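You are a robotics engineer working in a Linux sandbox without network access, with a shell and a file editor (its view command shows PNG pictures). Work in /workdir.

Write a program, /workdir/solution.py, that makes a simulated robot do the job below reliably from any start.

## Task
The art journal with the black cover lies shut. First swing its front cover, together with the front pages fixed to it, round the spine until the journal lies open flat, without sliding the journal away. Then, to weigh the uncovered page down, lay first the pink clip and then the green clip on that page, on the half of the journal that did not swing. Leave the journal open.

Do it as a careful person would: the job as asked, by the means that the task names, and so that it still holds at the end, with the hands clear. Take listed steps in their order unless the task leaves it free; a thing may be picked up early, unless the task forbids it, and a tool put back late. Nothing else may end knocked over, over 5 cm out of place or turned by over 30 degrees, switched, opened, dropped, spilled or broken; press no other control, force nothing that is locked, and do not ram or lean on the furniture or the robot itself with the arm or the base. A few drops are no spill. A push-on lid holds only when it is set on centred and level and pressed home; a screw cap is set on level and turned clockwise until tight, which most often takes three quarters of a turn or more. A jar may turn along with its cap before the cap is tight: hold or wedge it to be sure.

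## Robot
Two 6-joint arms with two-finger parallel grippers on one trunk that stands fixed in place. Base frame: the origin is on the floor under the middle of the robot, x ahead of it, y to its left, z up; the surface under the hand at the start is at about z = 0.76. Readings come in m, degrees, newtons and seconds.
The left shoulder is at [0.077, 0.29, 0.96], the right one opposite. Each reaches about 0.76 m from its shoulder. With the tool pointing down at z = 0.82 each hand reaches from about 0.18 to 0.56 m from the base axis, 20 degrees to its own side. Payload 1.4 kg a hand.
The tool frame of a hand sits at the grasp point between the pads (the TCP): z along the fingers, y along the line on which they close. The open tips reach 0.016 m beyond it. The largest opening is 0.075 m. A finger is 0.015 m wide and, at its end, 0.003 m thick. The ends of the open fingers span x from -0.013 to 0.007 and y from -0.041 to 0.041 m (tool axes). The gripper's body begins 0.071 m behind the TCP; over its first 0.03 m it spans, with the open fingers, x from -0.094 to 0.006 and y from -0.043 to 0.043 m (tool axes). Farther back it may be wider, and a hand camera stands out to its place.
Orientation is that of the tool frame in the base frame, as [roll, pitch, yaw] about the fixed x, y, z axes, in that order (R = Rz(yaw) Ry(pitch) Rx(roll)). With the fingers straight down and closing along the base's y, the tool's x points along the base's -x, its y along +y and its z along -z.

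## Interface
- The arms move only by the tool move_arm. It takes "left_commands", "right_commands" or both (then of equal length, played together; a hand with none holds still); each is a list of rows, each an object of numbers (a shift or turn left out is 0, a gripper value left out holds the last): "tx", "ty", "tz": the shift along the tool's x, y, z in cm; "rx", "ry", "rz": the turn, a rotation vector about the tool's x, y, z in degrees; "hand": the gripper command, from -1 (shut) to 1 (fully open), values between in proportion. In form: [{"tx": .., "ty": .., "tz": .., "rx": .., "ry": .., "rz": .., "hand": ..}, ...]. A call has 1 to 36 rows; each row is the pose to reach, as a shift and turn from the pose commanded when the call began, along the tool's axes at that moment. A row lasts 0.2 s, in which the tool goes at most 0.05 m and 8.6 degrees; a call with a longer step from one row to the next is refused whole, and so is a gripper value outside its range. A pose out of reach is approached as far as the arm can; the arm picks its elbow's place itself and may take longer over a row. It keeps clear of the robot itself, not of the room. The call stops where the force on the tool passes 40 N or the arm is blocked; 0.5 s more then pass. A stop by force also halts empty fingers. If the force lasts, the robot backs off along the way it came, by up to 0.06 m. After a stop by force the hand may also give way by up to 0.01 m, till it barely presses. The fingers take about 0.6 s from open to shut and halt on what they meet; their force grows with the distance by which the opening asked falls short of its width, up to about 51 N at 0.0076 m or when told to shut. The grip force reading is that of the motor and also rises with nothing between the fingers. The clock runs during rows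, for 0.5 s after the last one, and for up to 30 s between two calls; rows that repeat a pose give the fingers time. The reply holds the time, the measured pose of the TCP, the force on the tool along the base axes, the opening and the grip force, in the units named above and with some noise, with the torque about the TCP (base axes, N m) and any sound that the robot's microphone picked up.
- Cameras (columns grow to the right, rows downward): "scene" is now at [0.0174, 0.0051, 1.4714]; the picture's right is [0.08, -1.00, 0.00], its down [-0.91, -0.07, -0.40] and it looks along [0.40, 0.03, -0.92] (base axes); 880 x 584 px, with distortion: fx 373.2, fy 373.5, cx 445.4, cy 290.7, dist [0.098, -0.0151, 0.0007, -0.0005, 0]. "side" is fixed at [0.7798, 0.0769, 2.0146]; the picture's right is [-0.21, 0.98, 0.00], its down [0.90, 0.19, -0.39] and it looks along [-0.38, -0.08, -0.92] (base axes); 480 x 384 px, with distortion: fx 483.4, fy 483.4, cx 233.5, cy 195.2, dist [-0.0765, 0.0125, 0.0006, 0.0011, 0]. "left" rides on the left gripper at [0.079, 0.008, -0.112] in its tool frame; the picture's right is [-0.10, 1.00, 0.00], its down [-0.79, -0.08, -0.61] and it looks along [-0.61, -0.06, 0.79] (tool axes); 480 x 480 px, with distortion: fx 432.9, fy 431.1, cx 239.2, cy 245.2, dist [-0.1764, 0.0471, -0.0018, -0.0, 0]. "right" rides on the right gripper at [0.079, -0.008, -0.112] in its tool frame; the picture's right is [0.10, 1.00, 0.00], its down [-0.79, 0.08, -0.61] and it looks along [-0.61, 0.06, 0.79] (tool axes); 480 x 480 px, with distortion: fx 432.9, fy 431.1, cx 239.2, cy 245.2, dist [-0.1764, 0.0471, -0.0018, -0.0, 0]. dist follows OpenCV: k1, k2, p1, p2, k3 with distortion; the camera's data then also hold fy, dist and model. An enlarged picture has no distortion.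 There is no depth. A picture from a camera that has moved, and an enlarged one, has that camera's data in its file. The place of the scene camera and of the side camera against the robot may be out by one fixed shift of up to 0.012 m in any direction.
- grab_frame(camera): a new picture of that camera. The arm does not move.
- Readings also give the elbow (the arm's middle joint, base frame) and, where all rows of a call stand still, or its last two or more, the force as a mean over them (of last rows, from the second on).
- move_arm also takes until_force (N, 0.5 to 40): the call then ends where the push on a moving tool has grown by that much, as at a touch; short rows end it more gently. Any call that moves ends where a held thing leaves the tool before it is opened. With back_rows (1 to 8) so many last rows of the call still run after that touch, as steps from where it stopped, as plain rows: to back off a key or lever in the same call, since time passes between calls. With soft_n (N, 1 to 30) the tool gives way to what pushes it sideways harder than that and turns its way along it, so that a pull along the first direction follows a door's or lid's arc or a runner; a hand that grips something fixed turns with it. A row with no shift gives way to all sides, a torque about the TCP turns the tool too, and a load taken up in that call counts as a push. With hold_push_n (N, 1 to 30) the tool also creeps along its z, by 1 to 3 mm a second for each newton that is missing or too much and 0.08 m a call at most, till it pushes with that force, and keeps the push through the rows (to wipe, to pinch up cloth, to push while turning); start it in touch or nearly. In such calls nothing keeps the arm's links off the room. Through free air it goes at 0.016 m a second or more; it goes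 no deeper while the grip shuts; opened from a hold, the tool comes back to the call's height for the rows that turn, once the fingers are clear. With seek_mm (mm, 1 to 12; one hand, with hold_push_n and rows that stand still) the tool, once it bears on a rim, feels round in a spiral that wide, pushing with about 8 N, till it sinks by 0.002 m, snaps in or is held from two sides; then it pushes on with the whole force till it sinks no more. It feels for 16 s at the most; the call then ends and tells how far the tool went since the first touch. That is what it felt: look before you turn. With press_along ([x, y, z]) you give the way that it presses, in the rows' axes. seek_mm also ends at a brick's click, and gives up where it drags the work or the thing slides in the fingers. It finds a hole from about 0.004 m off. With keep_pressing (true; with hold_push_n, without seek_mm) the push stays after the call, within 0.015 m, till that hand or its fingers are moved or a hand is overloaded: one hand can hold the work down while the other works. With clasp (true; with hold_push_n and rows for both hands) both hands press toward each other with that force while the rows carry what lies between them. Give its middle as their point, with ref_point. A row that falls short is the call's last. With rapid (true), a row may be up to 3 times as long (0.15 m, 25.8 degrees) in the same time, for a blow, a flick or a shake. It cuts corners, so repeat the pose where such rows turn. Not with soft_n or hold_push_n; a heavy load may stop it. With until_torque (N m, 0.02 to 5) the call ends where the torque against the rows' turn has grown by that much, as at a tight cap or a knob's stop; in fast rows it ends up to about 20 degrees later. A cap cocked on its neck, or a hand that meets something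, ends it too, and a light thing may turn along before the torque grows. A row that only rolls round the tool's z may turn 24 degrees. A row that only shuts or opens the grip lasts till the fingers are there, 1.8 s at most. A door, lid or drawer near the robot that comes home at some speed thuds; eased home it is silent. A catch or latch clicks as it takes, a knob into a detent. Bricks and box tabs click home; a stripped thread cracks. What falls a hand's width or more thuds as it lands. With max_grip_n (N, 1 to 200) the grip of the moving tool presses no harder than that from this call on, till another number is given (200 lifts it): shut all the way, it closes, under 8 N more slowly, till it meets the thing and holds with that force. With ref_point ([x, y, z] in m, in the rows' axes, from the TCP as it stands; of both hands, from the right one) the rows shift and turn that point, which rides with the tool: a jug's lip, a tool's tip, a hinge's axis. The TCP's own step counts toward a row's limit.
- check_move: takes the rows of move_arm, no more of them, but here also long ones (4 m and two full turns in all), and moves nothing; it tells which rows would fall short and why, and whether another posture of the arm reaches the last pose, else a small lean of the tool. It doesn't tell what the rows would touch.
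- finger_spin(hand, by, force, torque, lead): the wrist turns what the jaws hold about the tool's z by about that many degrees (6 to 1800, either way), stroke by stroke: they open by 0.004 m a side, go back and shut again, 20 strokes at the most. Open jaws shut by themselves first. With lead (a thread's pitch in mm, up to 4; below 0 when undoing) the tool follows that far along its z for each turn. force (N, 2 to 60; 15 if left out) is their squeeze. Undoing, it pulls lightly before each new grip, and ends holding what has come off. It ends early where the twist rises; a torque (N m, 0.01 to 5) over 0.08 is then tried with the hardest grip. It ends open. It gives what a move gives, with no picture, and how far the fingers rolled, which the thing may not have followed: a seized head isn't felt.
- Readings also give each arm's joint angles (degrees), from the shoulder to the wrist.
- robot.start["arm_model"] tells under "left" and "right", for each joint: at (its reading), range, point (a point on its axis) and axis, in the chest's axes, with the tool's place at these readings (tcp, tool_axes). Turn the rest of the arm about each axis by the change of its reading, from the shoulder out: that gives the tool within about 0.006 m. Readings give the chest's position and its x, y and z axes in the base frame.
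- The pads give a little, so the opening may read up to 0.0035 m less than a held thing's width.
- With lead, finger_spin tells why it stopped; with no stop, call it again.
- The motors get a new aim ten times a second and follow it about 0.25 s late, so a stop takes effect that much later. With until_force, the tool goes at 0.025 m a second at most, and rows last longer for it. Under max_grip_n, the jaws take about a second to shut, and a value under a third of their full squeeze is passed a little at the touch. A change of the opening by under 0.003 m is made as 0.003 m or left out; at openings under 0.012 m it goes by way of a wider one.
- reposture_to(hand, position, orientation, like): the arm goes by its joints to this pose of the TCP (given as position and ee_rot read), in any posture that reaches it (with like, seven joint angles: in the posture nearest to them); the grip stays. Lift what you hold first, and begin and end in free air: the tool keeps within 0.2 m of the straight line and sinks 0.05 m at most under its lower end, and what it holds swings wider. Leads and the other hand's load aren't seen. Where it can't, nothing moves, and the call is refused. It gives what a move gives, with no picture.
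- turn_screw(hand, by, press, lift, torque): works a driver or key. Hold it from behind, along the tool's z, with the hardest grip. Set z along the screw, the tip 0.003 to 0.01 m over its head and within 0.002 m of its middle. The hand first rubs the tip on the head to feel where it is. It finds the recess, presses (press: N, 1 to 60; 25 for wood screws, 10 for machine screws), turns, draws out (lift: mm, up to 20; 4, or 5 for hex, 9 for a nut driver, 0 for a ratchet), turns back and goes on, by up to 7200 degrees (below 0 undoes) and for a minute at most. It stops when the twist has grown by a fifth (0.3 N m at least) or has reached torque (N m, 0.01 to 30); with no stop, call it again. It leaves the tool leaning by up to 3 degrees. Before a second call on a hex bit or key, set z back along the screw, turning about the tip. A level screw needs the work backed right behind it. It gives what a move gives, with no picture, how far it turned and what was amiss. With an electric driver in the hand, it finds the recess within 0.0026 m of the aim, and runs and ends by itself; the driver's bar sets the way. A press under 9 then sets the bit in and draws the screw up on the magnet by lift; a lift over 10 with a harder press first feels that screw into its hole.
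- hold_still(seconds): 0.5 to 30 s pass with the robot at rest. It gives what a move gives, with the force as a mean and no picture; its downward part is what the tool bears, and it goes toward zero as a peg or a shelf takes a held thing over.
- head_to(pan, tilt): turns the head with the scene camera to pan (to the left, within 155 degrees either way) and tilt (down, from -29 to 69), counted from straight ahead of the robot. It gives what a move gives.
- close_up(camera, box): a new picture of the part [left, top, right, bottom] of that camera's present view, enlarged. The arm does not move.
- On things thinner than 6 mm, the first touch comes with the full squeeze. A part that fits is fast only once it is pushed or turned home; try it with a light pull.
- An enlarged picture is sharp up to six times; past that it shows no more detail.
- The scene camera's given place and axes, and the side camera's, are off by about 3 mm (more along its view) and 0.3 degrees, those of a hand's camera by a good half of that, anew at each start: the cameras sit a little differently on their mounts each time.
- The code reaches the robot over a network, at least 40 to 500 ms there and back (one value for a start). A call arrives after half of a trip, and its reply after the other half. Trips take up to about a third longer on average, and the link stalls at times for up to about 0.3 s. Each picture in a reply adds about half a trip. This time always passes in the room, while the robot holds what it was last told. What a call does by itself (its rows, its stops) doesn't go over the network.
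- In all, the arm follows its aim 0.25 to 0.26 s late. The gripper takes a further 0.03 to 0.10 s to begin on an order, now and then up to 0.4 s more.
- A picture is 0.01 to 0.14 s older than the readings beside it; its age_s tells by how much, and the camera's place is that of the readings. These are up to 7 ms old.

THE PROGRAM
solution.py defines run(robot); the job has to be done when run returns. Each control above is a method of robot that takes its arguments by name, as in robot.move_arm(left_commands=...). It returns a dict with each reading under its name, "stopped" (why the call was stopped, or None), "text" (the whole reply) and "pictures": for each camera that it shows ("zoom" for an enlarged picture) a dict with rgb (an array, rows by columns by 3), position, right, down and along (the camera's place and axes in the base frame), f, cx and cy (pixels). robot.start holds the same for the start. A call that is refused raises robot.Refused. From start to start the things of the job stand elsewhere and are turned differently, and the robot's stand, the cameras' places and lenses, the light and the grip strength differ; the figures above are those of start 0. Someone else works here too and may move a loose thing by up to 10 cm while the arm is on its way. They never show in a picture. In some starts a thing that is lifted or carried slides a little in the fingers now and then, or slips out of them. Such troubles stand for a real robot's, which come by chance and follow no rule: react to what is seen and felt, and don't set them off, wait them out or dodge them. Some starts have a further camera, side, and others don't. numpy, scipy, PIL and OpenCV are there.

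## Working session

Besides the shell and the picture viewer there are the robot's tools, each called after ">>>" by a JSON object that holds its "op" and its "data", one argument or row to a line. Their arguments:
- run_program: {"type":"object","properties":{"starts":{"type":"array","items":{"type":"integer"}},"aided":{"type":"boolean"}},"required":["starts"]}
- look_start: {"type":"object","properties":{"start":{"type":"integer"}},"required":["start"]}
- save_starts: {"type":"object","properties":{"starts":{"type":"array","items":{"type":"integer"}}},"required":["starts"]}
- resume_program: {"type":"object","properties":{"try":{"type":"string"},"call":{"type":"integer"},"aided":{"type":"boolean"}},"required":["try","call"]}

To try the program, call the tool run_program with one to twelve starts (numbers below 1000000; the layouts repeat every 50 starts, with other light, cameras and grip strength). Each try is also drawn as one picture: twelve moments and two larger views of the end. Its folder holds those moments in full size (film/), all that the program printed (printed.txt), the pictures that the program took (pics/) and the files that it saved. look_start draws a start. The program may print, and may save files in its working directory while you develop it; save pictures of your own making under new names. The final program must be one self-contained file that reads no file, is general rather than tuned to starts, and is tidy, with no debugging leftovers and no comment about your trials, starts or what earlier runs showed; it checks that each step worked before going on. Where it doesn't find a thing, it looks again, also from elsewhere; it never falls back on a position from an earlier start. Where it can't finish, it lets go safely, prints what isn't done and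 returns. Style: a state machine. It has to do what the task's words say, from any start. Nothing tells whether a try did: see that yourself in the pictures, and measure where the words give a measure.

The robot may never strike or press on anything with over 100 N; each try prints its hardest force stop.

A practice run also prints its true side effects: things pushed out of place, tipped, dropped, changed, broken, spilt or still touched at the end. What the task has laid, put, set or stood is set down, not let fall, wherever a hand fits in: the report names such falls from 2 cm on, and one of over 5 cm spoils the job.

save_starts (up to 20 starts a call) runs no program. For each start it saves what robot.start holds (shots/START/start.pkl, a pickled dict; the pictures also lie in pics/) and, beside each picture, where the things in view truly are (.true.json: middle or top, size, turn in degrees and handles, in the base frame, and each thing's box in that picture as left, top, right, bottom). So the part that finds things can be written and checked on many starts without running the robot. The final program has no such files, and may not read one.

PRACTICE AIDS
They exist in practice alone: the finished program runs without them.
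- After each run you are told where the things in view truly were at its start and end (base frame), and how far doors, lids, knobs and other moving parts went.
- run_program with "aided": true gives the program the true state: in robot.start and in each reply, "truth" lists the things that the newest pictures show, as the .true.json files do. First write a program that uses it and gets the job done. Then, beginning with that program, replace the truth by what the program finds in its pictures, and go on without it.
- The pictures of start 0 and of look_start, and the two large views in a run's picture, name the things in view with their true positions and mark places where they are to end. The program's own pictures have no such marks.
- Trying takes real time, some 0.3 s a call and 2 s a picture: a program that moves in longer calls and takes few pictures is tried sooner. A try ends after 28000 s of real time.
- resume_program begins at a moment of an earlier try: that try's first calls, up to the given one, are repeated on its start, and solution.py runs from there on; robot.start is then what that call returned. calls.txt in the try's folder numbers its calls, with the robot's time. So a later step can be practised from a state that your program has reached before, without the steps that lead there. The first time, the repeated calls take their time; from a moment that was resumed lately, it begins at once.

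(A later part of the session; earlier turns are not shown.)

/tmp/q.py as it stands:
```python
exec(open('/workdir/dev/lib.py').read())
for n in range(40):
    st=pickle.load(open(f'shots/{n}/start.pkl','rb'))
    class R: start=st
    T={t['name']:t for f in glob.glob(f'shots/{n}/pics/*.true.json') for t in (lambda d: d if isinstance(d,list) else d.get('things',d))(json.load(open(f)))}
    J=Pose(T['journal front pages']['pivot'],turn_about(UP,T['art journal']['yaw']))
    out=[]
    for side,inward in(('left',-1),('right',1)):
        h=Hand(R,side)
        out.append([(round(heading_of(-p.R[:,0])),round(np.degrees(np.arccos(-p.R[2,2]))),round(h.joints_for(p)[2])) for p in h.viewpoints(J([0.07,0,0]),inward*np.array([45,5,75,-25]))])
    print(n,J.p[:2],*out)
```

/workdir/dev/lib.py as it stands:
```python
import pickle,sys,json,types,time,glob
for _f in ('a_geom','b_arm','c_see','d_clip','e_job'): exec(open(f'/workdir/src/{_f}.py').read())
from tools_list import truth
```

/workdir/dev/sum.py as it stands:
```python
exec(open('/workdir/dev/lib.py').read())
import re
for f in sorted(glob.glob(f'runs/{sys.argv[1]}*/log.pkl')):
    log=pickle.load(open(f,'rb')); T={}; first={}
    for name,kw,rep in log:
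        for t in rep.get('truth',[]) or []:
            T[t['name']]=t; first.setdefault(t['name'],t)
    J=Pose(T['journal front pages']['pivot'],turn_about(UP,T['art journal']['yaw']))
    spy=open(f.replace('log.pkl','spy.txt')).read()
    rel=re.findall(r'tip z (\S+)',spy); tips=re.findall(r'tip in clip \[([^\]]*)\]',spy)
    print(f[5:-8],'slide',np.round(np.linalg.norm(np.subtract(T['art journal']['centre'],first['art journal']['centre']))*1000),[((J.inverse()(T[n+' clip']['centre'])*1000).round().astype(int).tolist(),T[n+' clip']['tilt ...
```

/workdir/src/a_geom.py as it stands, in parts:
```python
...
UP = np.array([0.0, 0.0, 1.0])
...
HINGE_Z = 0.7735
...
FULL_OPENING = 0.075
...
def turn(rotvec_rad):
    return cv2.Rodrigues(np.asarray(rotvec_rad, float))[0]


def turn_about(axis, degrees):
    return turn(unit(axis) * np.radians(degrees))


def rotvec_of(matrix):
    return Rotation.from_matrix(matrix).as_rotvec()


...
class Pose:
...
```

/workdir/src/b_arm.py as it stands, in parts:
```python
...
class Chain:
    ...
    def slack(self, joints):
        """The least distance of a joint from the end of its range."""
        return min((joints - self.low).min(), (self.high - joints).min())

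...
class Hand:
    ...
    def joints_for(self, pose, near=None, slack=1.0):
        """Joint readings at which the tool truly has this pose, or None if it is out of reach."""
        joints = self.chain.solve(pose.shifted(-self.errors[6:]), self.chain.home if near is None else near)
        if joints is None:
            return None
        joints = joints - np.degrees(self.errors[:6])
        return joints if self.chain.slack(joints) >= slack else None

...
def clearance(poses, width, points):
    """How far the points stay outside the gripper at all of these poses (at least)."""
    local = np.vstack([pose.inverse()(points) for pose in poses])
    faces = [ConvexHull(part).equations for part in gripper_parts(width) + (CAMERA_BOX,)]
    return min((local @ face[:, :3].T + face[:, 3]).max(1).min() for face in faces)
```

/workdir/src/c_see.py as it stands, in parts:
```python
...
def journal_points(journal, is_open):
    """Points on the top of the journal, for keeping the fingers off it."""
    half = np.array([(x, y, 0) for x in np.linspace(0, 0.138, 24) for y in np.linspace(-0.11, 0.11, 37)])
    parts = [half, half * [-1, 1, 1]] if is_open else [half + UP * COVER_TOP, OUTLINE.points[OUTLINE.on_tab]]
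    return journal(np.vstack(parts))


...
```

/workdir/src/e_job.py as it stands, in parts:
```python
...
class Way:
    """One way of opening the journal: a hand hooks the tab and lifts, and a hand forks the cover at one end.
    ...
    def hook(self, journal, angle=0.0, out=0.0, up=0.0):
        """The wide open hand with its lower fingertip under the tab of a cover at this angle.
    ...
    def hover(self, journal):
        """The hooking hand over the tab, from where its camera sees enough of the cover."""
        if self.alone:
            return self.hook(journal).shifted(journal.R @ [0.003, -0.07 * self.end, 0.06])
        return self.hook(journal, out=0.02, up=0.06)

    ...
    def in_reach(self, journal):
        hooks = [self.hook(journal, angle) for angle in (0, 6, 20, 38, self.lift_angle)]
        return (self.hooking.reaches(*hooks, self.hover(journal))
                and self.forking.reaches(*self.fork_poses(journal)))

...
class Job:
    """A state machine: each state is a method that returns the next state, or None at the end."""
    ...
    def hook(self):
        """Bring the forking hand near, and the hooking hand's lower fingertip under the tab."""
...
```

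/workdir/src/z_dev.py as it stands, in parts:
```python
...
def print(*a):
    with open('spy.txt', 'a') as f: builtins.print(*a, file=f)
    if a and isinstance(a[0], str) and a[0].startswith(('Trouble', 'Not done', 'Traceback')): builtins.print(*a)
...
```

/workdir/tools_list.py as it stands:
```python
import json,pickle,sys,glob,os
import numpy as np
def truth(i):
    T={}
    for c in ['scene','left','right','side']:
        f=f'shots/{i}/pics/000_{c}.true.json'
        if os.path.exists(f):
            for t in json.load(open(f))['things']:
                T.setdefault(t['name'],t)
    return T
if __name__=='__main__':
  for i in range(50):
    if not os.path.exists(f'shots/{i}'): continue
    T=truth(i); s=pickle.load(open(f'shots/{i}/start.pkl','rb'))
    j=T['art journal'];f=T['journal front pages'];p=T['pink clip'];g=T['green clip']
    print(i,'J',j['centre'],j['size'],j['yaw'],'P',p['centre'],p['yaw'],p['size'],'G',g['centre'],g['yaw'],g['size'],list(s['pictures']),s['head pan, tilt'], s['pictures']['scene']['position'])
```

>>> {"op": "run_program", "data": {
  "starts": [186,336,386,351,356,373],
  "aided": true
}}

```text
start 186: the program ran to its end; ended at 495 s after 329 calls; force stops 1, the hardest at 40 N; side effects: none; picture: runs/030_start186/film.png
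truly, at the start (base frame, m): journal front pages middle [0.606, 0.002, 0.777], turned to -0.0 degrees (shut 0.0, open 183.0); pink clip middle [0.342, -0.135, 0.768], turned 159.0 degrees; art journal middle [0.609, 0.003, 0.767], turned -46.0 degrees; green clip middle [0.411, 0.015, 0.768], turned -123.0 degrees; pink clip jaw middle [0.339, -0.134, 0.778], turned to -0.0 degrees (shut 0.0, open 34.0); green clip jaw middle [0.409, 0.012, 0.778], turned to -0.0 degrees (shut 0.0, open 34.0); pen cap middle [0.471, -0.28, 0.769], turned -175.0 degrees; written journal page middle [0.606, 0.003, 0.773], turned to -0.0 degrees (shut 0.0, open 181.0); blank journal page middle [0.606, 0.003, 0.773], turned to -0.0 degrees (shut 0.0, open 181.0); kraft art board middle [0.302, -0.45, 0.761], turned -42.0 degrees; paint towel middle [0.51, -0.409, 0.774], its own corners [[0.541, -0.301, 0.766], [0.53, -0.304, 0.772], [0.519, -0.296, 0.776], [0.544, -0.306, 0.783]], 27% lying open
truly, at the end (base frame, m): journal front pages middle [0.591, 0.02, 0.777], turned to -0.0 degrees (shut 0.0, open 183.0); pink clip middle [0.342, -0.135, 0.768], turned 159.0 degrees; art journal middle [0.594, 0.021, 0.767], turned -48.0 degrees; green clip middle [0.492, -0.177, 0.771], turned -165.0 degrees; kraft art board middle [0.302, -0.45, 0.761], turned -42.0 degrees; wooden stamp middle [0.202, -0.583, 0.773], turned -138.0 degrees; paint towel middle [0.51, -0.409, 0.774], its own corners [[0.541, -0.301, 0.766], [0.53, -0.304, 0.772], [0.519, -0.296, 0.776], [0.544, -0.306, 0.783]], 27% lying open; pen cap middle [0.471, -0.28, 0.769], turned -175.0 degrees; wooden stamp middle [0.255, -0.636, 0.773], turned -131.0 degrees; pink clip jaw middle [0.339, -0.134, 0.778],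 turned to -0.0 degrees (shut 0.0, open 34.0); ballpoint pen middle [0.539, -0.272, 0.768], turned -175.0 degrees; heat tool middle [0.442, -0.654, 0.784], turned 163.0 degrees; green clip jaw middle [0.488, -0.177, 0.78], turned to -0.0 degrees (shut 0.0, open 34.0); blue clip jaw middle [0.349, -0.766, 0.778], turned to -0.0 degrees (shut 0.0, open 34.0); blue clip middle [0.347, -0.764, 0.768], turned -51.0 degrees
truly, parts that move: journal front pages turns from 0 (shut) to 183 (open) degrees: -0 at the start, -0 to 65.9 on the way, -0 at the end; pink clip jaw turns from 0 (shut) to 34 (open) degrees: -0 at the start, -0 to -0 on the way, -0 at the end; green clip jaw turns from 0 (shut) to 34 (open) degrees: -0 at the start, -0 to -0 on the way, -0 at the end; written journal page turns from 0 (shut) to 181 (open) degrees: -0 at the start, -0 to -0 on the way, -0 at the end; blank journal page turns from 0 (shut) to 181 (open) degrees: -0 at the start, -0 to -0 on the way, -0 at the end; blue clip jaw turns from 0 (shut) to 34 (open) degrees: -0 at the start, -0 to -0 on the way, -0 at the end; stamp case lid turns from 0 (shut) to 175 (open) degrees: -0 at the start, -0 to -0 on the way, -0 at the end; pink paint flip lid turns from 0 (shut) to 150 (open) degrees: -0 at the start, -0 to -0 on the way, -0 at the end
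Trouble in hook: the right arm cannot reach [ 0.666 -0.053  0.813]
Trouble in hook: the right arm stopped: stopped in row 1 (right hand): the force on the tool passed its limit at 40 N (the readings are from after the stop); the commanded pose is now the measured one
Trouble in hook: the right arm cannot reach [ 0.664 -0.051  0.812]
Trouble in hook: the right arm stopped: it fell short
Trouble in back_off: the right arm stopped: it fell short
Trouble in hook: the fingertip has not got under the tab
Trouble in lift: the cover is not up
Trouble in lift: the cover is not up
Not done: the journal is not open; the pink clip is not laid; the green clip is not laid.

start 336: the program ran to its end; ended at 293 s after 228 calls; force stops 0; side effects: none; picture: runs/030_start336/film.png
truly, at the start (base frame, m): journal front pages middle [0.606, 0.002, 0.777], turned to -0.0 degrees (shut 0.0, open 183.0); pink clip middle [0.342, -0.135, 0.768], turned 159.0 degrees; art journal middle [0.609, 0.003, 0.767], turned -46.0 degrees; green clip middle [0.411, 0.015, 0.768], turned -123.0 degrees; pink clip jaw middle [0.339, -0.134, 0.778], turned to -0.0 degrees (shut 0.0, open 34.0); green clip jaw middle [0.409, 0.012, 0.778], turned to -0.0 degrees (shut 0.0, open 34.0); pen cap middle [0.471, -0.28, 0.769], turned -175.0 degrees; ballpoint pen middle [0.539, -0.272, 0.768], turned -175.0 degrees; kraft art board middle [0.302, -0.45, 0.761], turned -42.0 degrees; paint towel middle [0.51, -0.409, 0.774], its own corners [[0.541, -0.301, 0.766], [0.53, -0.304, 0.772], [0.519, -0.296, 0.776], [0.544, -0.306, 0.783]], 27% lying open; written journal page middle [0.606, 0.003, 0.773], turned to -0.0 degrees (shut 0.0, open 181.0); blank journal page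 middle [0.606, 0.003, 0.773], turned to -0.0 degrees (shut 0.0, open 181.0)
truly, at the end (base frame, m): journal front pages middle [0.515, 0.098, 0.766], turned to 180.3 degrees (shut 0.0, open 183.0); pink clip middle [0.611, -0.045, 0.783], turned -156.0 degrees; art journal middle [0.628, 0.022, 0.767], turned -35.0 degrees; green clip middle [0.565, -0.001, 0.781], turned -151.0 degrees; kraft art board middle [0.302, -0.45, 0.761], turned -42.0 degrees; wooden stamp middle [0.202, -0.583, 0.773], turned -138.0 degrees; pen cap middle [0.471, -0.28, 0.769], turned -175.0 degrees; paint towel middle [0.51, -0.409, 0.774], its own corners [[0.541, -0.301, 0.766], [0.53, -0.304, 0.772], [0.519, -0.296, 0.776], [0.544, -0.306, 0.783]], 27% lying open; wooden stamp middle [0.255, -0.636, 0.773], turned -131.0 degrees; ballpoint pen middle [0.539, -0.272, 0.768], turned -175.0 degrees; wooden stamp middle [0.188, -0.668, 0.773], turned -129.0 degrees; heat tool middle [0.442, -0.654, 0.784], turned 163.0 degrees; wooden stamp middle [0.241, -0.721, 0.773], turned -143.0 degrees; blue clip jaw middle [0.349, -0.766, 0.778], turned to -0.0 degrees (shut 0.0, open 34.0); blue clip middle [0.347, -0.764, 0.768], turned -51.0 degrees
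truly, parts that move: journal front pages turns from 0 (shut) to 183 (open) degrees: -0 at the start, -0 to 180.9 on the way, 180.3 at the end; pink clip jaw turns from 0 (shut) to 34 (open) degrees: -0 at the start, -0 to -0 on the way, -0 at the end; green clip jaw turns from 0 (shut) to 34 (open) degrees: -0 at the start, -0 to -0 on the way, -0 at the end; written journal page turns from 0 (shut) to 181 (open) degrees: -0 at the start, -0 to -0 on the way, -0 at the end; blank journal page turns from 0 (shut) to 181 (open) degrees: -0 at the start, -0 to -0 on the way, -0 at the end; blue clip jaw turns from 0 (shut) to 34 (open) degrees: -0 at the start, -0 to -0 on the way, -0 at the end; stamp case lid turns from 0 (shut) to 175 (open) degrees: -0 at the start, -0 to -0 on the way, -0 at the end; blue paint flip lid turns from 0 (shut) to 150 (open) degrees: -0 at the start, -0 to -0 on the way, -0 at the end
Trouble in lift: the cover is not up
Trouble in lift: the cover is not up

start 386: the program ran to its end; ended at 167 s after 120 calls; force stops 0; side effects: none; picture: runs/030_start386/film.png
truly, at the start (base frame, m): journal front pages middle [0.606, 0.002, 0.777], turned to -0.0 degrees (shut 0.0, open 183.0); pink clip middle [0.342, -0.135, 0.768], turned 159.0 degrees; art journal middle [0.609, 0.003, 0.767], turned -46.0 degrees; green clip middle [0.411, 0.015, 0.768], turned -123.0 degrees; pink clip jaw middle [0.339, -0.134, 0.778], turned to -0.0 degrees (shut 0.0, open 34.0); green clip jaw middle [0.409, 0.012, 0.778], turned to -0.0 degrees (shut 0.0, open 34.0); pen cap middle [0.471, -0.28, 0.769], turned -175.0 degrees; ballpoint pen middle [0.539, -0.272, 0.768], turned -175.0 degrees; kraft art board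 middle [0.302, -0.45, 0.761], turned -42.0 degrees; paint towel middle [0.51, -0.409, 0.774], its own corners [[0.541, -0.301, 0.766], [0.53, -0.304, 0.772], [0.519, -0.296, 0.776], [0.544, -0.306, 0.783]], 27% lying open; written journal page middle [0.606, 0.003, 0.773], turned to -0.0 degrees (shut 0.0, open 181.0); blank journal page middle [0.606, 0.003, 0.773], turned to -0.0 degrees (shut 0.0, open 181.0)
truly, at the end (base frame, m): journal front pages middle [0.513, 0.094, 0.766], turned to 180.4 degrees (shut 0.0, open 183.0); pink clip middle [0.601, -0.058, 0.783], turned -156.0 degrees; art journal middle [0.62, 0.008, 0.767], turned -40.0 degrees; green clip middle [0.56, -0.01, 0.781], turned -150.0 degrees; kraft art board middle [0.302, -0.45, 0.761], turned -42.0 degrees; wooden stamp middle [0.202, -0.583, 0.773], turned -138.0 degrees; paint towel middle [0.51, -0.409, 0.774], its own corners [[0.541, -0.301, 0.766], [0.53, -0.304, 0.772], [0.519, -0.296, 0.776], [0.544, -0.306, 0.783]], 27% lying open; pen cap middle [0.471, -0.28, 0.769], turned -175.0 degrees; wooden stamp middle [0.255, -0.636, 0.773], turned -131.0 degrees; wooden stamp middle [0.188, -0.668, 0.773], turned -129.0 degrees; ballpoint pen middle [0.539, -0.272, 0.768], turned -175.0 degrees; heat tool middle [0.442, -0.654, 0.784], turned 163.0 degrees; wooden stamp middle [0.241, -0.721, 0.773], turned -143.0 degrees; blue clip jaw middle [0.349, -0.766, 0.778], turned to -0.0 degrees (shut 0.0, open 34.0); blue clip middle [0.347, -0.764, 0.768], turned -51.0 degrees; yellow clip jaw middle [0.281, -0.801, 0.778], turned to -0.0 degrees (shut 0.0, open 34.0)
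truly, parts that move: journal front pages turns from 0 (shut) to 183 (open) degrees: -0 at the start, -0 to 180.6 on the way, 180.4 at the end; pink clip jaw turns from 0 (shut) to 34 (open) degrees: -0 at the start, -0 to -0 on the way, -0 at the end; green clip jaw turns from 0 (shut) to 34 (open) degrees: -0 at the start, -0 to -0 on the way, -0 at the end; written journal page turns from 0 (shut) to 181 (open) degrees: -0 at the start, -0 to -0 on the way, -0 at the end; blank journal page turns from 0 (shut) to 181 (open) degrees: -0 at the start, -0 to -0 on the way, -0 at the end; blue clip jaw turns from 0 (shut) to 34 (open) degrees: -0 at the start, -0 to -0 on the way, -0 at the end; stamp case lid turns from 0 (shut) to 175 (open) degrees: -0 at the start, -0 to -0 on the way, -0 at the end; pink paint flip lid turns from 0 (shut) to 150 (open) degrees: -0 at the start, -0 to -0 on the way, -0 at the end

start 351: the program ran to its end; ended at 205 s after 119 calls; force stops 0; side effects: none; picture: runs/030_start351/film.png
truly, at the start (base frame, m): journal front pages middle [0.602, 0.009, 0.777], turned to -0.0 degrees (shut 0.0, open 183.0); pink clip middle [0.532, -0.152, 0.768], turned -160.0 degrees; art journal middle [0.604, 0.006, 0.767], turned -135.0 degrees; green clip middle [0.438, -0.199, 0.768], turned -26.0 degrees; green clip jaw middle [0.441, -0.201, 0.778], turned to -0.0 degrees (shut 0.0, open 34.0); pink clip jaw middle [0.53, -0.153, 0.778], turned to -0.0 degrees (shut 0.0, open 34.0); pen cap middle [0.507, -0.315, 0.769], turned -175.0 degrees; written journal page middle [0.603, 0.01, 0.773], turned to -0.0 degrees (shut 0.0, open 181.0); blank journal page middle [0.603, 0.01, 0.773], turned to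 -0.0 degrees (shut 0.0, open 181.0); ballpoint pen middle [0.575, -0.308, 0.768], turned -175.0 degrees
truly, at the end (base frame, m): journal front pages middle [0.7, 0.106, 0.767], turned to 182.1 degrees (shut 0.0, open 183.0); pink clip middle [0.625, -0.03, 0.782], turned -155.0 degrees; art journal middle [0.605, 0.009, 0.767], turned -135.0 degrees; green clip middle [0.565, 0.025, 0.781], turned 33.0 degrees; kraft art board middle [0.337, -0.486, 0.761], turned -42.0 degrees; wooden stamp middle [0.237, -0.619, 0.773], turned -138.0 degrees; pen cap middle [0.507, -0.315, 0.769], turned -175.0 degrees; wooden stamp middle [0.29, -0.672, 0.773], turned -131.0 degrees; paint towel middle [0.545, -0.445, 0.774], its own corners [[0.576, -0.337, 0.766], [0.565, -0.339, 0.772], [0.555, -0.332, 0.776], [0.58, -0.342, 0.783]], 27% lying open; ballpoint pen middle [0.575, -0.308, 0.768], turned -175.0 degrees; heat tool middle [0.477, -0.689, 0.784], turned 163.0 degrees; wooden stamp middle [0.276, -0.757, 0.773], turned -143.0 degrees
truly, parts that move: journal front pages turns from 0 (shut) to 183 (open) degrees: -0 at the start, -0 to 182.1 on the way, 182.1 at the end; green clip jaw turns from 0 (shut) to 34 (open) degrees: -0 at the start, -0 to -0 on the way, -0 at the end; pink clip jaw turns from 0 (shut) to 34 (open) degrees: -0 at the start, -0 to -0 on the way, -0 at the end; written journal page turns from 0 (shut) to 181 (open) degrees: -0 at the start, -0 to -0 on the way, -0 at the end; blank journal page turns from 0 (shut) to 181 (open) degrees: -0 at the start, -0 to -0 on the way, -0 at the end; stamp case lid turns from 0 (shut) to 175 (open) degrees: -0 at the start, -0 to -0 on the way, -0 at the end
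Trouble in carry: the right arm stopped: stopped in row 15 (right hand): the held thing left the tool; the commanded pose is now the measured one
Trouble in pick: the green clip is not where it was

start 356: the program ran to its end; ended at 195 s after 116 calls; force stops 0; side effects: none; picture: runs/030_start356/film.png
truly, at the start (base frame, m): journal front pages middle [0.602, 0.009, 0.777], turned to -0.0 degrees (shut 0.0, open 183.0); pink clip middle [0.371, -0.222, 0.768], turned -133.0 degrees; art journal middle [0.604, 0.007, 0.767], turned -135.0 degrees; green clip middle [0.411, -0.085, 0.768], turned 15.0 degrees; pink clip jaw middle [0.368, -0.224, 0.778], turned to -0.0 degrees (shut 0.0, open 34.0); green clip jaw middle [0.414, -0.085, 0.778], turned to -0.0 degrees (shut 0.0, open 34.0); pen cap middle [0.507, -0.315, 0.769], turned -175.0 degrees; ballpoint pen middle [0.575, -0.307, 0.768], turned -175.0 degrees; written journal page middle [0.603, 0.01, 0.773], turned to -0.0 degrees (shut 0.0, open 181.0); blank journal page middle [0.603, 0.01, 0.773], turned to -0.0 degrees (shut 0.0, open 181.0); kraft art board middle [0.337, -0.486, 0.761], turned -42.0 degrees; paint towel middle [0.545, -0.445, 0.774], its own corners [[0.576, -0.337, 0.766], [0.566, -0.339, 0.772], [0.555, -0.331, 0.776], [0.58, -0.342, 0.783]], 27% lying open
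truly, at the end (base frame, m): journal front pages middle [0.692, 0.089, 0.768], turned to 182.1 degrees (shut 0.0, open 183.0); pink clip middle [0.608, -0.036, 0.782], turned -155.0 degrees; art journal middle [0.59, -0.001, 0.767], turned -140.0 degrees; green clip middle [0.557, 0.024, 0.781], turned 34.0 degrees; kraft art board middle [0.337, -0.486, 0.761], turned -42.0 degrees; wooden stamp middle [0.237, -0.619, 0.773], turned -138.0 degrees; pen cap middle [0.507, -0.315, 0.769], turned -175.0 degrees; paint towel middle [0.545, -0.445, 0.774], its own corners [[0.576, -0.337, 0.766], [0.566, -0.339, 0.772], [0.555, -0.331, 0.776], [0.58, -0.342, 0.783]], 27% lying open; wooden stamp middle [0.29, -0.672, 0.773], turned -131.0 degrees; ballpoint pen middle [0.575, -0.307, 0.768], turned -175.0 degrees; heat tool middle [0.477, -0.689, 0.784], turned 163.0 degrees; wooden stamp middle [0.276, -0.757, 0.773], turned -143.0 degrees
truly, parts that move: journal front pages turns from 0 (shut) to 183 (open) degrees: -0 at the start, -0 to 182.1 on the way, 182.1 at the end; pink clip jaw turns from 0 (shut) to 34 (open) degrees: -0 at the start, -0 to 0.1 on the way, -0 at the end; green clip jaw turns from 0 (shut) to 34 (open) degrees: -0 at the start, -0 to -0 on the way, -0 at the end; written journal page turns from 0 (shut) to 181 (open) degrees: -0 at the start, -0 to -0 on the way, -0 at the end; blank journal page turns from 0 (shut) to 181 (open) degrees: -0 at the start, -0 to -0 on the way, -0 at the end
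Trouble in carry: the right arm stopped: it fell short
Trouble in let_go: the right arm stopped: it fell short

start 373: the program ran to its end; ended at 196 s after 106 calls; force stops 0; side effects: none; picture: runs/030_start373/film.png
truly, at the start (base frame, m): journal front pages middle [0.567, 0.044, 0.777], turned to -0.0 degrees (shut 0.0, open 183.0); pink clip middle [0.339, -0.093, 0.768], turned 121.0 degrees; art journal middle [0.568, 0.042, 0.767], turned -135.0 degrees; green clip middle [0.532, -0.076, 0.768], turned -92.0 degrees; pink clip jaw middle [0.338, -0.091, 0.778], turned to -0.0 degrees (shut 0.0, open 34.0); green clip jaw middle [0.532, -0.079, 0.778], turned to -0.0 degrees (shut 0.0, open 34.0); written journal page middle [0.568, 0.045, 0.773], turned to -0.0 degrees (shut 0.0, open 181.0); blank journal page middle [0.568, 0.045, 0.773], turned to -0.0 degrees (shut 0.0, open 181.0); pen cap middle [0.471, -0.28, 0.769], turned -175.0 degrees; ballpoint pen middle [0.539, -0.272, 0.768], turned -175.0 degrees; kraft art board middle [0.302, -0.45, 0.761], turned -42.0 degrees
truly, at the end (base frame, m): journal front pages middle [0.668, 0.144, 0.767], turned to 182.1 degrees (shut 0.0, open 183.0); pink clip middle [0.59, 0.012, 0.782], turned 30.0 degrees; art journal middle [0.572, 0.047, 0.767], turned -136.0 degrees; green clip middle [0.528, 0.064, 0.781], turned -143.0 degrees; kraft art board middle [0.302, -0.45, 0.761], turned -42.0 degrees; wooden stamp middle [0.202, -0.583, 0.773], turned -138.0 degrees; paint towel middle [0.51, -0.41, 0.774], its own corners [[0.541, -0.301, 0.766], [0.53, -0.304, 0.772], [0.519, -0.296, 0.776], [0.544, -0.307, 0.783]], 27% lying open; pen cap middle [0.471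, -0.28, 0.769], turned -175.0 degrees; wooden stamp middle [0.255, -0.636, 0.773], turned -131.0 degrees; ballpoint pen middle [0.539, -0.272, 0.768], turned -175.0 degrees; heat tool switch middle [0.467, -0.662, 0.812], slid to 0.0 (shut 0.0, open 0.012); heat tool middle [0.441, -0.654, 0.784], turned 163.0 degrees; blue clip jaw middle [0.348, -0.766, 0.778], turned to -0.0 degrees (shut 0.0, open 34.0); blue clip middle [0.346, -0.764, 0.768], turned -51.0 degrees
truly, parts that move: journal front pages turns from 0 (shut) to 183 (open) degrees: -0 at the start, -0 to 182.1 on the way, 182.1 at the end; pink clip jaw turns from 0 (shut) to 34 (open) degrees: -0 at the start, -0 to -0 on the way, -0 at the end; green clip jaw turns from 0 (shut) to 34 (open) degrees: -0 at the start, -0 to -0 on the way, -0 at the end; written journal page turns from 0 (shut) to 181 (open) degrees: -0 at the start, -0 to -0 on the way, -0 at the end; blank journal page turns from 0 (shut) to 181 (open) degrees: -0 at the start, -0 to -0 on the way, -0 at the end; heat tool switch slides from 0 (shut) to 12 (open) mm: 0 at the start, 0 to 0 on the way, 0 at the end; blue clip jaw turns from 0 (shut) to 34 (open) degrees: -0 at the start, -0 to -0 on the way, -0 at the end; stamp case lid turns from 0 (shut) to 175 (open) degrees: -0 at the start, -0 to -0 on the way, -0 at the end
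Trouble in pick: the pink clip is not where it was
```

```bash
cd /workdir; python dev/sum.py 030; cat > /tmp/q3.py <<'E'
__name__='x'
exec(open('/tmp/q.py').read()) if False else None
exec(open('/workdir/dev/devs.py').read())
run,a,b=sys.argv[1],int(sys.argv[2]),int(sys.argv[3])
spy=open(f'runs/{run}/spy.txt').read(); st=[(int(a),b) for a,b in re.findall(r'\[(\d+) t\d+\] (\w+)',spy)]
log=pickle.load(open(f'runs/{run}/log.pkl','rb'))
for k,s,n,d,nd,ang,e,txt in devs(f'runs/{run}/log.pkl'):
    r=log[k][2]
    if a<=k<=b: print(k,[b for q,b in st if q<k][-1],s[0],n,'dev',d,ang,'pos',np.round(np.array(r[s+'_position'])*1000).astype(int),'q',np.array(r[s+'_joint angles'])[[0,1,3,4,5,6]].round().astype(int),'F',np.round(r[s+'_wrist_force']).astype(int),[t[:40] for t in txt])
E
cat > dev/devs.py <<'E'
exec(open('/workdir/dev/lib.py').read())
import re
def rd(r,s): return Pose(r[s+'_position'],Rotation.from_euler('xyz',r[s+'_ee_rot'],degrees=True).as_matrix())
def devs(f):
    log=pickle.load(open(f,'rb')); cmd={s:rd(log[0][2],s) for s in('left','right')}; out=[]
    for k,(n,kw,r) in enumerate(log):
        if n!='move_arm': continue
        s='right' if 'right_commands' in kw else 'left'; w=kw[s+'_commands'][-1]
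        cmd[s]=cmd[s]@Pose(np.array([w['tx'],w['ty'],w['tz']])/100,turn(np.radians([w['rx'],w['ry'],w['rz']])))
        R=rd(r,s); d=(R.p-cmd[s].p)*1000; a=np.degrees(np.linalg.norm(rotvec_of(R.R@cmd[s].R.T)))
        txt=[l for l in r['text'].split('\n') if not re.match(r'(left|right|time|chest|head|taken|$)',l)]
        out.append((k,s,len(kw[s+'_commands']),d.round().astype(int),round(np.linalg.norm(d),1),round(a,1),r[s+'_joint angles'][3],txt))
        if r['stopped'] or 'out of reach' in r['text']: cmd[s]=R
    return out
E
cp /tmp/q3.py dev/trace.py; sed -i '1,2d' dev/trace.py
grep -v "sway.* 0\.[0-9]$" runs/030_start356/spy.txt | sed -n '20,60p' | cut -c1-170; python dev/trace.py 030_start356 58 84
```

```text
030_start186 slide 23.0 [([17, -289, -4], 0), ([148, -206, -1], 7)] rel ['-6.4'] tips ['0.1 1.7 5.2'] hook ['141.  -14.  -10.6'] Trouble 8
030_start336 slide 27.0 [([94, -62, 11], 2), ([31, -53, 9], 2)] rel ['-5.0', '9.0', '6.3'] tips ['-0.3 -0.9 6.1', '-0.6 -0.3 5.2', '-1.9 2. 6.6'] hook ['143.   -7.9  -8.3'] Trouble 2
030_start351 slide 3.0 [([82, 44, 8], 1), ([86, -37, 7], 1)] rel ['7.8', '11.9'] tips ['-3.3 -1.6 6.1', '3.4 3.2 6.2', '3.4 -0.4 4.1'] hook ['145.9 -10.1  -6. '] Trouble 2
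030_start356 slide 16.0 [([77, 42, 8], 1), ([78, -36, 7], 1)] rel ['11.4', '4.1', '8.9'] tips ['-6. 2.7 4.1', '6.7 -0.7 3.7', '0.3 0.7 2.9'] hook ['146.3 -11.9  -7.3'] Trouble 2
030_start373 slide 6.0 [([80, 41, 8], 1), ([88, -39, 7], 1)] rel ['5.6', '5.4'] tips ['1.2 1.3 1.2', '-2. 0.8 4.2'] hook ['144.3 -11.9  -5.1'] Trouble 1
030_start386 slide 12.0 [([97, -61, 11], 2), ([35, -51, 9], 2)] rel ['-6.9', '4.3', '4.8'] tips ['-2.1 1.6 4.6', '1.4 0.3 2.9', '1.7 -0.5 5.'] hook ['145.7  -9.2  -7.1'] Trouble 0
  tip [ 86.5 -13.9 108.1] tabshift [-3.1 -2.7  1.6] 51
[41 t59] take_over
  # 45 journal (42.5, [0.651, 0.057, 0.774])
[48 t74] lay_open
  # 49 journal (167.4, [0.651, 0.057, 0.774])
  # 50 journal (173.5, [0.651, 0.057, 0.774])
  # 51 journal (182.1, [0.651, 0.057, 0.774])
[52 t86] survey
[54 t90] plan_move
  move pink 36 [82.5 40.   0. ]
[54 t90] pick
  width 0.0166 tip in clip [-6.   2.7  4.1] side False err [-5.4  7.4]
[63 t103] carry
Trouble in carry: the right arm stopped: it fell short
[69 t116] put_down
  release: width 0.016 tip z 11.4
  # 71 pink ([0.634, -0.026, 0.782], -155.0, 1)
  # 73 journal (182.1, [0.64, 0.046, 0.774])
Trouble in let_go: the right arm stopped: it fell short
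[73 t121] back_off
[75 t124] survey
  # 77 pink ([0.62, -0.035, 0.782], -159.0, 1)
[77 t128] plan_move
  move pink 33 [82.5 40.   0. ]
[77 t128] pick
  width 0.0171 tip in clip [ 6.7 -0.7  3.7] side False err [-1.3  7.4]
[87 t145] carry
  release: width 0.0171 tip z 4.1
  # 92 pink ([0.608, -0.036, 0.782], -155.0, 1)
[94 t158] survey
[96 t162] plan_move
  move green 30 [ 82.5 -40.    0. ]
[96 t162] pick
  width 0.0178 tip in clip [0.3 0.7 2.9] side False err [-4.6  4.6]
[105 t175] carry
  release: width 0.0173 tip z 8.9
  # 112 green ([0.557, 0.024, 0.781], 34.0, 1)
[114 t190] survey
The journal is open, both clips are on it.
58 pick r 5 dev [-4 -2  1] 0.5 pos [ 353 -241  816] q [  3   5 144   4  65 -37] F [-3 -2  1] []
61 pick r 3 dev [-4 -2  0] 0.7 pos [ 364 -228  793] q [  5  12 144  -4  66 -35] F [-2 -2  1] []
62 pick r 3 dev [-2 -1  0] 0.5 pos [ 374 -220  779] q [  7  17 143  -9  68 -33] F [-4 -1  2] []
63 pick r 3 dev [1 0 0] 0.3 pos [ 377 -219  779] q [  7  17 143 -10  68 -32] F [1 0 1] []
64 carry r 5 dev [-4  0 -5] 0.6 pos [ 376 -219  821] q [  7   8 140   2  68 -32] F [ 0 -1 -2] []
65 carry r 17 dev [ 4 -2  5] 0.6 pos [626 -31 820] q [25 71 33 40 89  0] F [-13  -7   0] []
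66 carry r 3 dev [12  4 16] 3.4 pos [634 -26 811] q [25 71 37 34 89  0] F [4 2 3] []
67 carry r 6 dev [17  4 25] 4.7 pos [627 -29 800] q [25 71 40 33 89  0] F [4 1 3] []
68 carry r 3 dev [18  3 30] 5.0 pos [628 -28 800] q [25 71 39 33 89  0] F [-6 -2  5] []
69 carry r 3 dev [24  8 42] 6.8 pos [629 -27 800] q [25 71 39 33 89  0] F [2 1 6] []
70 put_down r 1 dev [33 13 56] 9.3 pos [634 -24 798] q [25 71 40 30 89  1] F [4 2 9] []
72 put_down r 3 dev [29 12 47] 8.0 pos [630 -25 789] q [25 72 40 30 88  0] F [2 1 8] []
73 put_down r 7 dev [ 2  1 -8] 0.7 pos [572 -52 811] q [25 56 64 29 88  0] F [ 5  3 -1] []
74 back_off r 5 dev [ 2  2 -6] 0.6 pos [547 -65 858] q [25 46 72 31 88  0] F [ 5  3 -1] []
75 back_off r 5 dev [ -2   0 -12] 1.0 pos [544 -66 910] q [25 43 64 42 87  1] F [ 0  0 -2] []
76 survey r 15 dev [ 3  1 -2] 0.3 pos [ 299 -412 1004] q [-26   4  94  78  89   1] F [ 5 -2  4] []
78 pick r 15 dev [ 0 -4  3] 0.4 pos [568 -57 875] q [26 49 62 37 92  6] F [-8 -4 -1] []
81 pick r 4 dev [-4 -1  3] 0.3 pos [588 -48 836] q [26 58 54 36 91  5] F [-9 -3  1] []
84 pick r 3 dev [0 2 5] 0.6 pos [608 -41 806] q [26 68 42 38 92  4] F [5 2 0] []
```

```bash
cd /workdir; grep -v "sway.* 0\.[0-9]$" runs/030_start186/spy.txt | sed -n '1,64p' | cut -c1-170; python dev/trace.py 030_start186 40 100
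```

```text
[0 t0] survey
  # 1 journal (-0.0, [0.559, 0.051, 0.772])
  # 4 pink ([0.342, -0.135, 0.768], 159.0, 0)
  # 4 green ([0.411, 0.015, 0.768], -123.0, 0)
[6 t7] calibrate
  cal [-0.2 -0.2 -0.3  1.8 -0.8  0.9] [1.5 6.2 1.1]
  cal [-0.6  0.1 -0.2  4.5 -0.6  1.6] [13.6 -3.   1.9]
[28 t42] plan_opening
  way None green
[28 t42] plan_move
  move green 15 [ 125.8 -202.9  -17.6]
[28 t42] pick
  width 0.0171 tip in clip [0.1 1.7 5.2] side False err [0.3 4.9]
[37 t59] carry
  release: width 0.0171 tip z -6.4
  # 42 green ([0.493, -0.178, 0.771], -165.0, 1)
[44 t72] survey
  # 46 green ([0.492, -0.177, 0.771], -165.0, 7)
[47 t75] plan_opening
  way (True, 1, -70, 31) green
[47 t75] hook
  sight 50 [ 0.7 -0.8  3. ] [ 0.1 -0.1  0.3] [ 7. 56. 67. 16. 47. 46.] [-0.6  0.1 -0.2  4.5 -0.6  1.6]
  sight 52 [ 0.5 -0.6  1.9] [-0.  -0.1  0.2] [ 7. 56. 67. 16. 47. 46.] [-0.6  0.3 -0.4  4.5 -0.4  1.7]
  sight 56 [3.9 2.7 1.6] [ 0.2 -0.   0.1] [ 9. 76. 40. 20. 48. 49.] [-0.6  0.3 -0.4  4.5 -0.4  1.7]
Trouble in hook: the right arm cannot reach [ 0.666 -0.053  0.813]
[56 t86] back_off
[58 t91] survey
[61 t94] calibrate
  cal [-0.2 -0.2 -0.4  1.8 -0.8  0.9] [1.7 6.1 1. ]
  cal [-0.6  0.1 -0.3  4.5 -0.6  1.6] [14.1 -3.3  1.8]
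[83 t130] plan_opening
  way (True, 1, -70, 31) green
[83 t130] hook
  sight 86 [0.6 0.4 2.2] [ 0.3 -0.   0.4] [ 7. 56. 67. 16. 47. 46.] [-0.6  0.1 -0.3  4.5 -0.6  1.6]
  sight 88 [ 0.3 -0.   1.4] [0.1 0.  0.3] [ 7. 56. 67. 16. 47. 46.] [-0.6  0.3 -0.3  4.5 -0.5  1.7]
  sight 92 [1.9 2.8 1.6] [ 0.2 -0.   0.3] [10. 75. 42. 19. 48. 48.] [-0.6  0.3 -0.3  4.5 -0.5  1.7]
  # 96 STOP stopped in row 1 (right hand): the force on the tool passed its limit at 40 N (the readings are from after the stop); the commanded pose is now the measured o
  # 96 TEXT stops so far: 1, the hardest at 40 N
  # 96 TEXT stopped in row 1 (right hand): the force on the tool passed its limit at 40 N (the readings are from after the stop); the commanded pose is now the measured o
Trouble in hook: the right arm stopped: stopped in row 1 (right hand): the force on the tool passed its limit at 40 N (the readings are from after the stop); the commande
[96 t148] back_off
  # 97 TEXT stops so far: 1, the hardest at 40 N
  # 98 TEXT stops so far: 1, the hardest at 40 N
[98 t152] survey
  # 99 TEXT stops so far: 1, the hardest at 40 N
[101 t156] calibrate
  # 102 TEXT stops so far: 1, the hardest at 40 N
  # 105 TEXT stops so far: 1, the hardest at 40 N
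  # 108 TEXT stops so far: 1, the hardest at 40 N
  # 111 TEXT stops so far: 1, the hardest at 40 N
  # 112 TEXT stops so far: 1, the hardest at 40 N
  # 115 TEXT stops so far: 1, the hardest at 40 N
  # 118 TEXT stops so far: 1, the hardest at 40 N
  # 121 TEXT stops so far: 1, the hardest at 40 N
  cal [-0.3 -0.2 -0.3  1.8 -0.9  0.9] [1.9 6.4 1. ]
  cal [-0.6  0.1 -0.3  4.5 -0.6  1.6] [14.  -3.4  1.9]
[123 t191] plan_opening
  way (True, 1, -70, 31) green
[123 t191] hook
  # 124 TEXT stops so far: 1, the hardest at 40 N
  sight 126 [-0.1 -0.5  3.1] [ 0.  -0.   0.3] [ 8. 55. 68. 15. 47. 46.] [-0.6  0.1 -0.3  4.5 -0.6  1.6]
  sight 128 [ 0.  -0.6  1.8] [-0.1 -0.   0.2] [ 8. 55. 68. 15. 47. 46.] [-0.6  0.4 -0.6  4.6 -0.5  1.6]
  # 129 TEXT stops so far: 1, the hardest at 40 N
  # 130 TEXT stops so far: 1, the hardest at 40 N
40 carry r 4 dev [2 2 6] 0.8 pos [ 502 -171  795] q [17 43 89 29 91 -1] F [2 0 1] []
41 carry r 4 dev [2 2 9] 0.8 pos [ 502 -170  784] q [17 44 89 27 91 -1] F [2 0 3] []
43 carry r 3 dev [ 1  9 10] 2.0 pos [ 501 -163  785] q [17 44 89 27 89  0] F [0 2 4] []
44 carry r 7 dev [-1 -1 -8] 0.8 pos [ 481 -169  860] q [17 33 89 38 89  0] F [ 3  0 -1] []
45 survey r 10 dev [ 3 -1 -3] 0.5 pos [ 297 -416  994] q [-25  -1 101  70  91  -3] F [ 4 -3  3] []
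48 hook r 15 dev [-1 -5  4] 0.7 pos [607 -97 877] q [ 7 55 67 16 47 46] F [-6 -1  3] []
53 hook r 4 dev [-1 -1  3] 0.7 pos [646 -64 832] q [10 73 44 20 48 48] F [-16  -3   1] []
54 hook r 3 dev [2 1 5] 0.7 pos [653 -64 822] q [ 9 76 40 20 48 48] F [-3  0  1] []
57 back_off r 5 dev [ -2   2 -12] 1.5 pos [ 633 -101  840] q [ 6 66 54 19 46 45] F [14  1 -4] []
58 back_off r 4 dev [-2  0 -9] 1.0 pos [ 631 -100  888] q [ 6 63 50 28 46 45] F [ 0  1 -2] []
59 survey r 15 dev [1 0 0] 0.5 pos [ 296 -415  997] q [-25  -1 101  71  90  -3] F [6 0 2] []
62 calibrate l 15 dev [3 3 4] 0.7 pos [521  78 942] q [ 25  42  57  56  82 -19] F [-12   6  -4] []
65 calibrate l 6 dev [1 2 4] 0.6 pos [484  -2 940] q [ 38  47  48  62 104  29] F [-9  9 -4] []
68 calibrate l 12 dev [1 0 4] 0.8 pos [565 142 912] q [ 12  49  53  60  60 -59] F [ 6 -2  2] []
71 calibrate l 15 dev [4 0 1] 0.6 pos [300 408 998] q [-24   2  98  74  91   0] F [3 0 2] []
72 calibrate r 15 dev [-2 -2  1] 0.8 pos [513 -70 944] q [ 26  37  66  49  83 -19] F [-3 -1  0] []
75 calibrate r 6 dev [-1  0  5] 0.7 pos [477  14 947] q [ 39  43  54  57 104  29] F [1 0 0] []
78 calibrate r 12 dev [0 0 4] 0.5 pos [ 563 -136  918] q [ 13  45  58  55  60 -60] F [-11  -1  -3] []
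81 calibrate r 15 dev [ 4  1 -1] 0.8 pos [ 299 -414  997] q [-25  -1 100  71  90  -2] F [ 5 -2  3] []
84 hook r 15 dev [0 0 6] 1.0 pos [608 -91 879] q [ 8 56 66 16 47 46] F [1 0 0] []
89 hook r 4 dev [-1 -3  4] 0.6 pos [646 -64 833] q [10 73 43 20 48 48] F [-16  -3   2] []
90 hook r 3 dev [ 0 -2 11] 0.7 pos [650 -62 825] q [10 75 42 19 48 48] F [-5  0  2] []
93 hook r 1 dev [ 1 -1  7] 0.8 pos [648 -64 816] q [10 76 41 20 48 48] F [-17  -2   2] []
94 hook r 1 dev [ 2 -3  8] 1.2 pos [648 -62 813] q [10 78 39 22 48 48] F [-11  -2   1] []
95 hook r 5 dev [12 -7 34] 4.8 pos [670 -46 843] q [11 81 26 24 49 50] F [-13  -8   8] []
96 hook r 1 dev [  9 -13  12] 2.5 pos [661 -47 817] q [11 83 28 24 49 50] F [ 5  1 -2] ['stops so far: 1, the hardest at 40 N', 'stopped in row 1 (right hand): the force']
97 back_off r 5 dev [-1  0 -5] 1.4 pos [642 -85 844] q [ 8 69 48 20 47 47] F [15  3 -2] ['stops so far: 1, the hardest at 40 N']
98 back_off r 5 dev [ 0  2 -3] 0.4 pos [644 -84 899] q [ 8 66 43 28 47 47] F [-9  0 -2] ['stops so far: 1, the hardest at 40 N']
99 survey r 15 dev [1 3 4] 1.1 pos [ 296 -412 1001] q [-25  -2 101  71  90  -2] F [0 0 0] ['stops so far: 1, the hardest at 40 N']
```

```bash
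cd /workdir; python dev/trace.py 026_start36 96 100;  python dev/trace.py 026_start86 96 100; grep -v "sway.* 0\.[0-9]$" runs/030_start336/spy.txt | sed -n '16,62p' | cut -c1-150; cat > /tmp/q.py <<'E'
exec(open('/workdir/dev/lib.py').read())
log=pickle.load(open('runs/030_start186/log.pkl','rb'))
j=Job(types.SimpleNamespace(start=log[0][2])); h=j.right
h.errors=np.r_[np.radians([-0.6,0.3,-0.3,4.5,-0.5,1.7]),0.014,-0.003,0.002]
J=Pose([0.559,0.051,HINGE_Z],turn_about(UP,-46))
for lean in (55,60,65):
  for skew in (-70,-80,-87,-95,-105):
    w=Way(h,h,1,skew,31); w.lean=lean
    qs=[h.joints_for(p,slack=-30) for p in [w.hover(J),w.hook(J,out=0.02)]+[w.hook(J,a) for a in (0,6,12,20,29,38,68)]]
    print(lean,skew,[None if q is None else round(q[2]) for q in qs],'slack',round(min(h.chain.slack(np.r_[q[:2],90,q[3:]]) for q in qs if q is not None)),w.in_reach(J), 'clear', round(1000*clearance([w.hook(J)],FULL_OPENING,journal_points(J,False)[:-16]),1))
E
python /tmp/q.py
```

```text
96 carry r 11 dev [3 1 7] 1.4 pos [555   2 832] q [32 66 38 50 91 -1] F [-12  -8  -1] []
97 carry r 3 dev [-3 -2 -4] 0.8 pos [548  -2 801] q [32 67 42 46 91 -1] F [4 1 0] []
98 carry r 2 dev [0 0 5] 0.3 pos [556   2 809] q [32 67 42 45 91 -1] F [-12  -8   0] []
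100 carry r 3 dev [0 0 3] 0.4 pos [557   2 806] q [32 67 42 45 91 -1] F [3 2 0] []
96 carry r 11 dev [3 1 6] 1.2 pos [553  12 831] q [33 69 32 53 91  0] F [-11  -7  -1] []
97 carry r 3 dev [ -4  -3 -12] 1.4 pos [548   8 802] q [33 69 38 49 91  0] F [13  9 -1] []
98 carry r 2 dev [0 0 5] 0.4 pos [554  12 807] q [33 69 38 47 91  0] F [-10  -7   0] []
100 carry r 3 dev [0 0 4] 0.5 pos [554  12 806] q [33 69 38 47 91  0] F [0 0 1] []
  release: width 0.0171 tip z -5.0
  # 42 green ([0.497, -0.18, 0.772], -166.0, 2)
[44 t61] survey
[47 t63] plan_opening
  way (True, 1, -70, 31) green
[47 t63] hook
  sight 50 [-0.6 -1.6  0.4] [-0.2  0.   0. ] [ 7. 55. 68. 15. 47. 46.] [-1.   0.4 -0.7  4.9 -0.4  1.3]
  sight 52 [-0.3 -1.1  0.3] [-0.2 -0.   0. ] [ 7. 55. 68. 15. 47. 46.] [-1.   0.4 -1.   5.1 -0.4  1.3]
  sight 56 [-0.2  1.9  0.1] [ 0.1 -0.1  0.1] [ 9. 75. 44. 18. 48. 49.] [-1.   0.4 -1.   5.1 -0.4  1.3]
  tip [143.   -7.9  -8.3] tabshift [-0.2  1.9  0.1] None
[60 t76] lift
  # 61 journal (-0.0, [0.556, 0.055, 0.772])
  # 62 journal (14.7, [0.562, 0.054, 0.772])
  # 63 TEXT heard: thud
  # 63 journal (-0.0, [0.562, 0.054, 0.772])
  sway 65 7.5
Trouble in lift: the cover is not up
[69 t81] lower_cover
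[72 t86] back_off
[74 t89] survey
[77 t93] calibrate
  cal [-0.6  0.1 -0.7  1.5 -0.9  0.7] [13.1 -7.2  2.2]
  cal [-1.2  0.4 -0.8  5.  -0.5  1.1] [24.9 -4.8  2.9]
[96 t118] plan_opening
  way (True, 1, -87, 31) green
[96 t118] hook
  sight 99 [-0.9 -2.5  0.4] [-0.3  0.1 -0. ] [ 8. 52. 76.  2. 56. 59.] [-1.2  0.4 -0.8  5.  -0.5  1.1]
  sight 101 [-0.3 -1.3  0.1] [-0.2  0.  -0. ] [ 8. 52. 76.  2. 56. 59.] [-1.1  0.4 -1.1  5.3 -0.5  1.2]
  sight 105 [-1.   0.4 -0.5] [-0.   0.3  0. ] [11. 69. 58.  2. 58. 62.] [-1.1  0.4 -1.1  5.3 -0.5  1.2]
  tip [149.   -7.6  -5.4] tabshift [-1.   0.4 -0.5] None
[107 t129] lift
  # 109 journal (6.1, [0.563, 0.054, 0.772])
  # 110 journal (17.2, [0.564, 0.053, 0.772])
  # 113 journal (28.5, [0.566, 0.055, 0.772])
  # 114 journal (37.8, [0.566, 0.056, 0.772])
  # 115 journal (49.0, [0.566, 0.056, 0.772])
  # 116 journal (58.2, [0.566, 0.056, 0.772])
  # 117 journal (69.0, [0.566, 0.056, 0.772])
Trouble in lift: the cover is not up
[122 t142] lower_cover
  # 125 TEXT heard: thud
  # 125 journal (-0.0, [0.566, 0.056, 0.772])
[125 t150] back_off
[127 t153] survey
[130 t156] calibrate
  sway 133 1.9
  cal [-0.1  0.1 -0.6  1.3 -1.   1.1] [16.5 -0.2  1.3]
55 -70 [68, 44, 33, 31, 44, 56, 68, 78, 92] slack 37 True clear 4.2
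55 -80 [80, 62, 55, 54, 58, 64, 71, 78, 92] slack 48 True clear 5.0
55 -87 [87, 70, 64, 63, 66, 69, 74, 78, 92] slack 51 True clear 5.1
55 -95 [93, 78, 72, 71, 72, 74, 76, 78, 92] slack 45 True clear -0.1
55 -105 [99, 84, 79, 78, 79, 79, 79, 78, 92] slack 38 True clear -3.5
60 -70 [73, 52, 44, 43, 50, 59, 69, 78, 92] slack 41 True clear 4.2
60 -80 [85, 68, 62, 61, 64, 67, 72, 78, 92] slack 48 True clear 4.8
60 -87 [92, 76, 70, 69, 70, 72, 75, 78, 92] slack 49 True clear 5.1
60 -95 [98, 83, 78, 77, 77, 77, 77, 78, 92] slack 43 True clear -1.4
60 -105 [104, 89, 84, 83, 83, 82, 80, 78, 92] slack 37 True clear -5.4
65 -70 [78, 58, 51, 51, 55, 62, 70, 78, 92] slack 37 True clear 4.2
65 -80 [90, 73, 67, 67, 68, 70, 74, 78, 92] slack 45 True clear 4.1
65 -87 [96, 80, 75, 74, 74, 75, 76, 78, 92] slack 47 True clear 5.1
65 -95 [102, 87, 82, 81, 80, 80, 79, 78, 92] slack 41 True clear -2.0
65 -105 [108, 93, 88, 87, 86, 85, 82, 78, 92] slack 36 True clear -8.3
```

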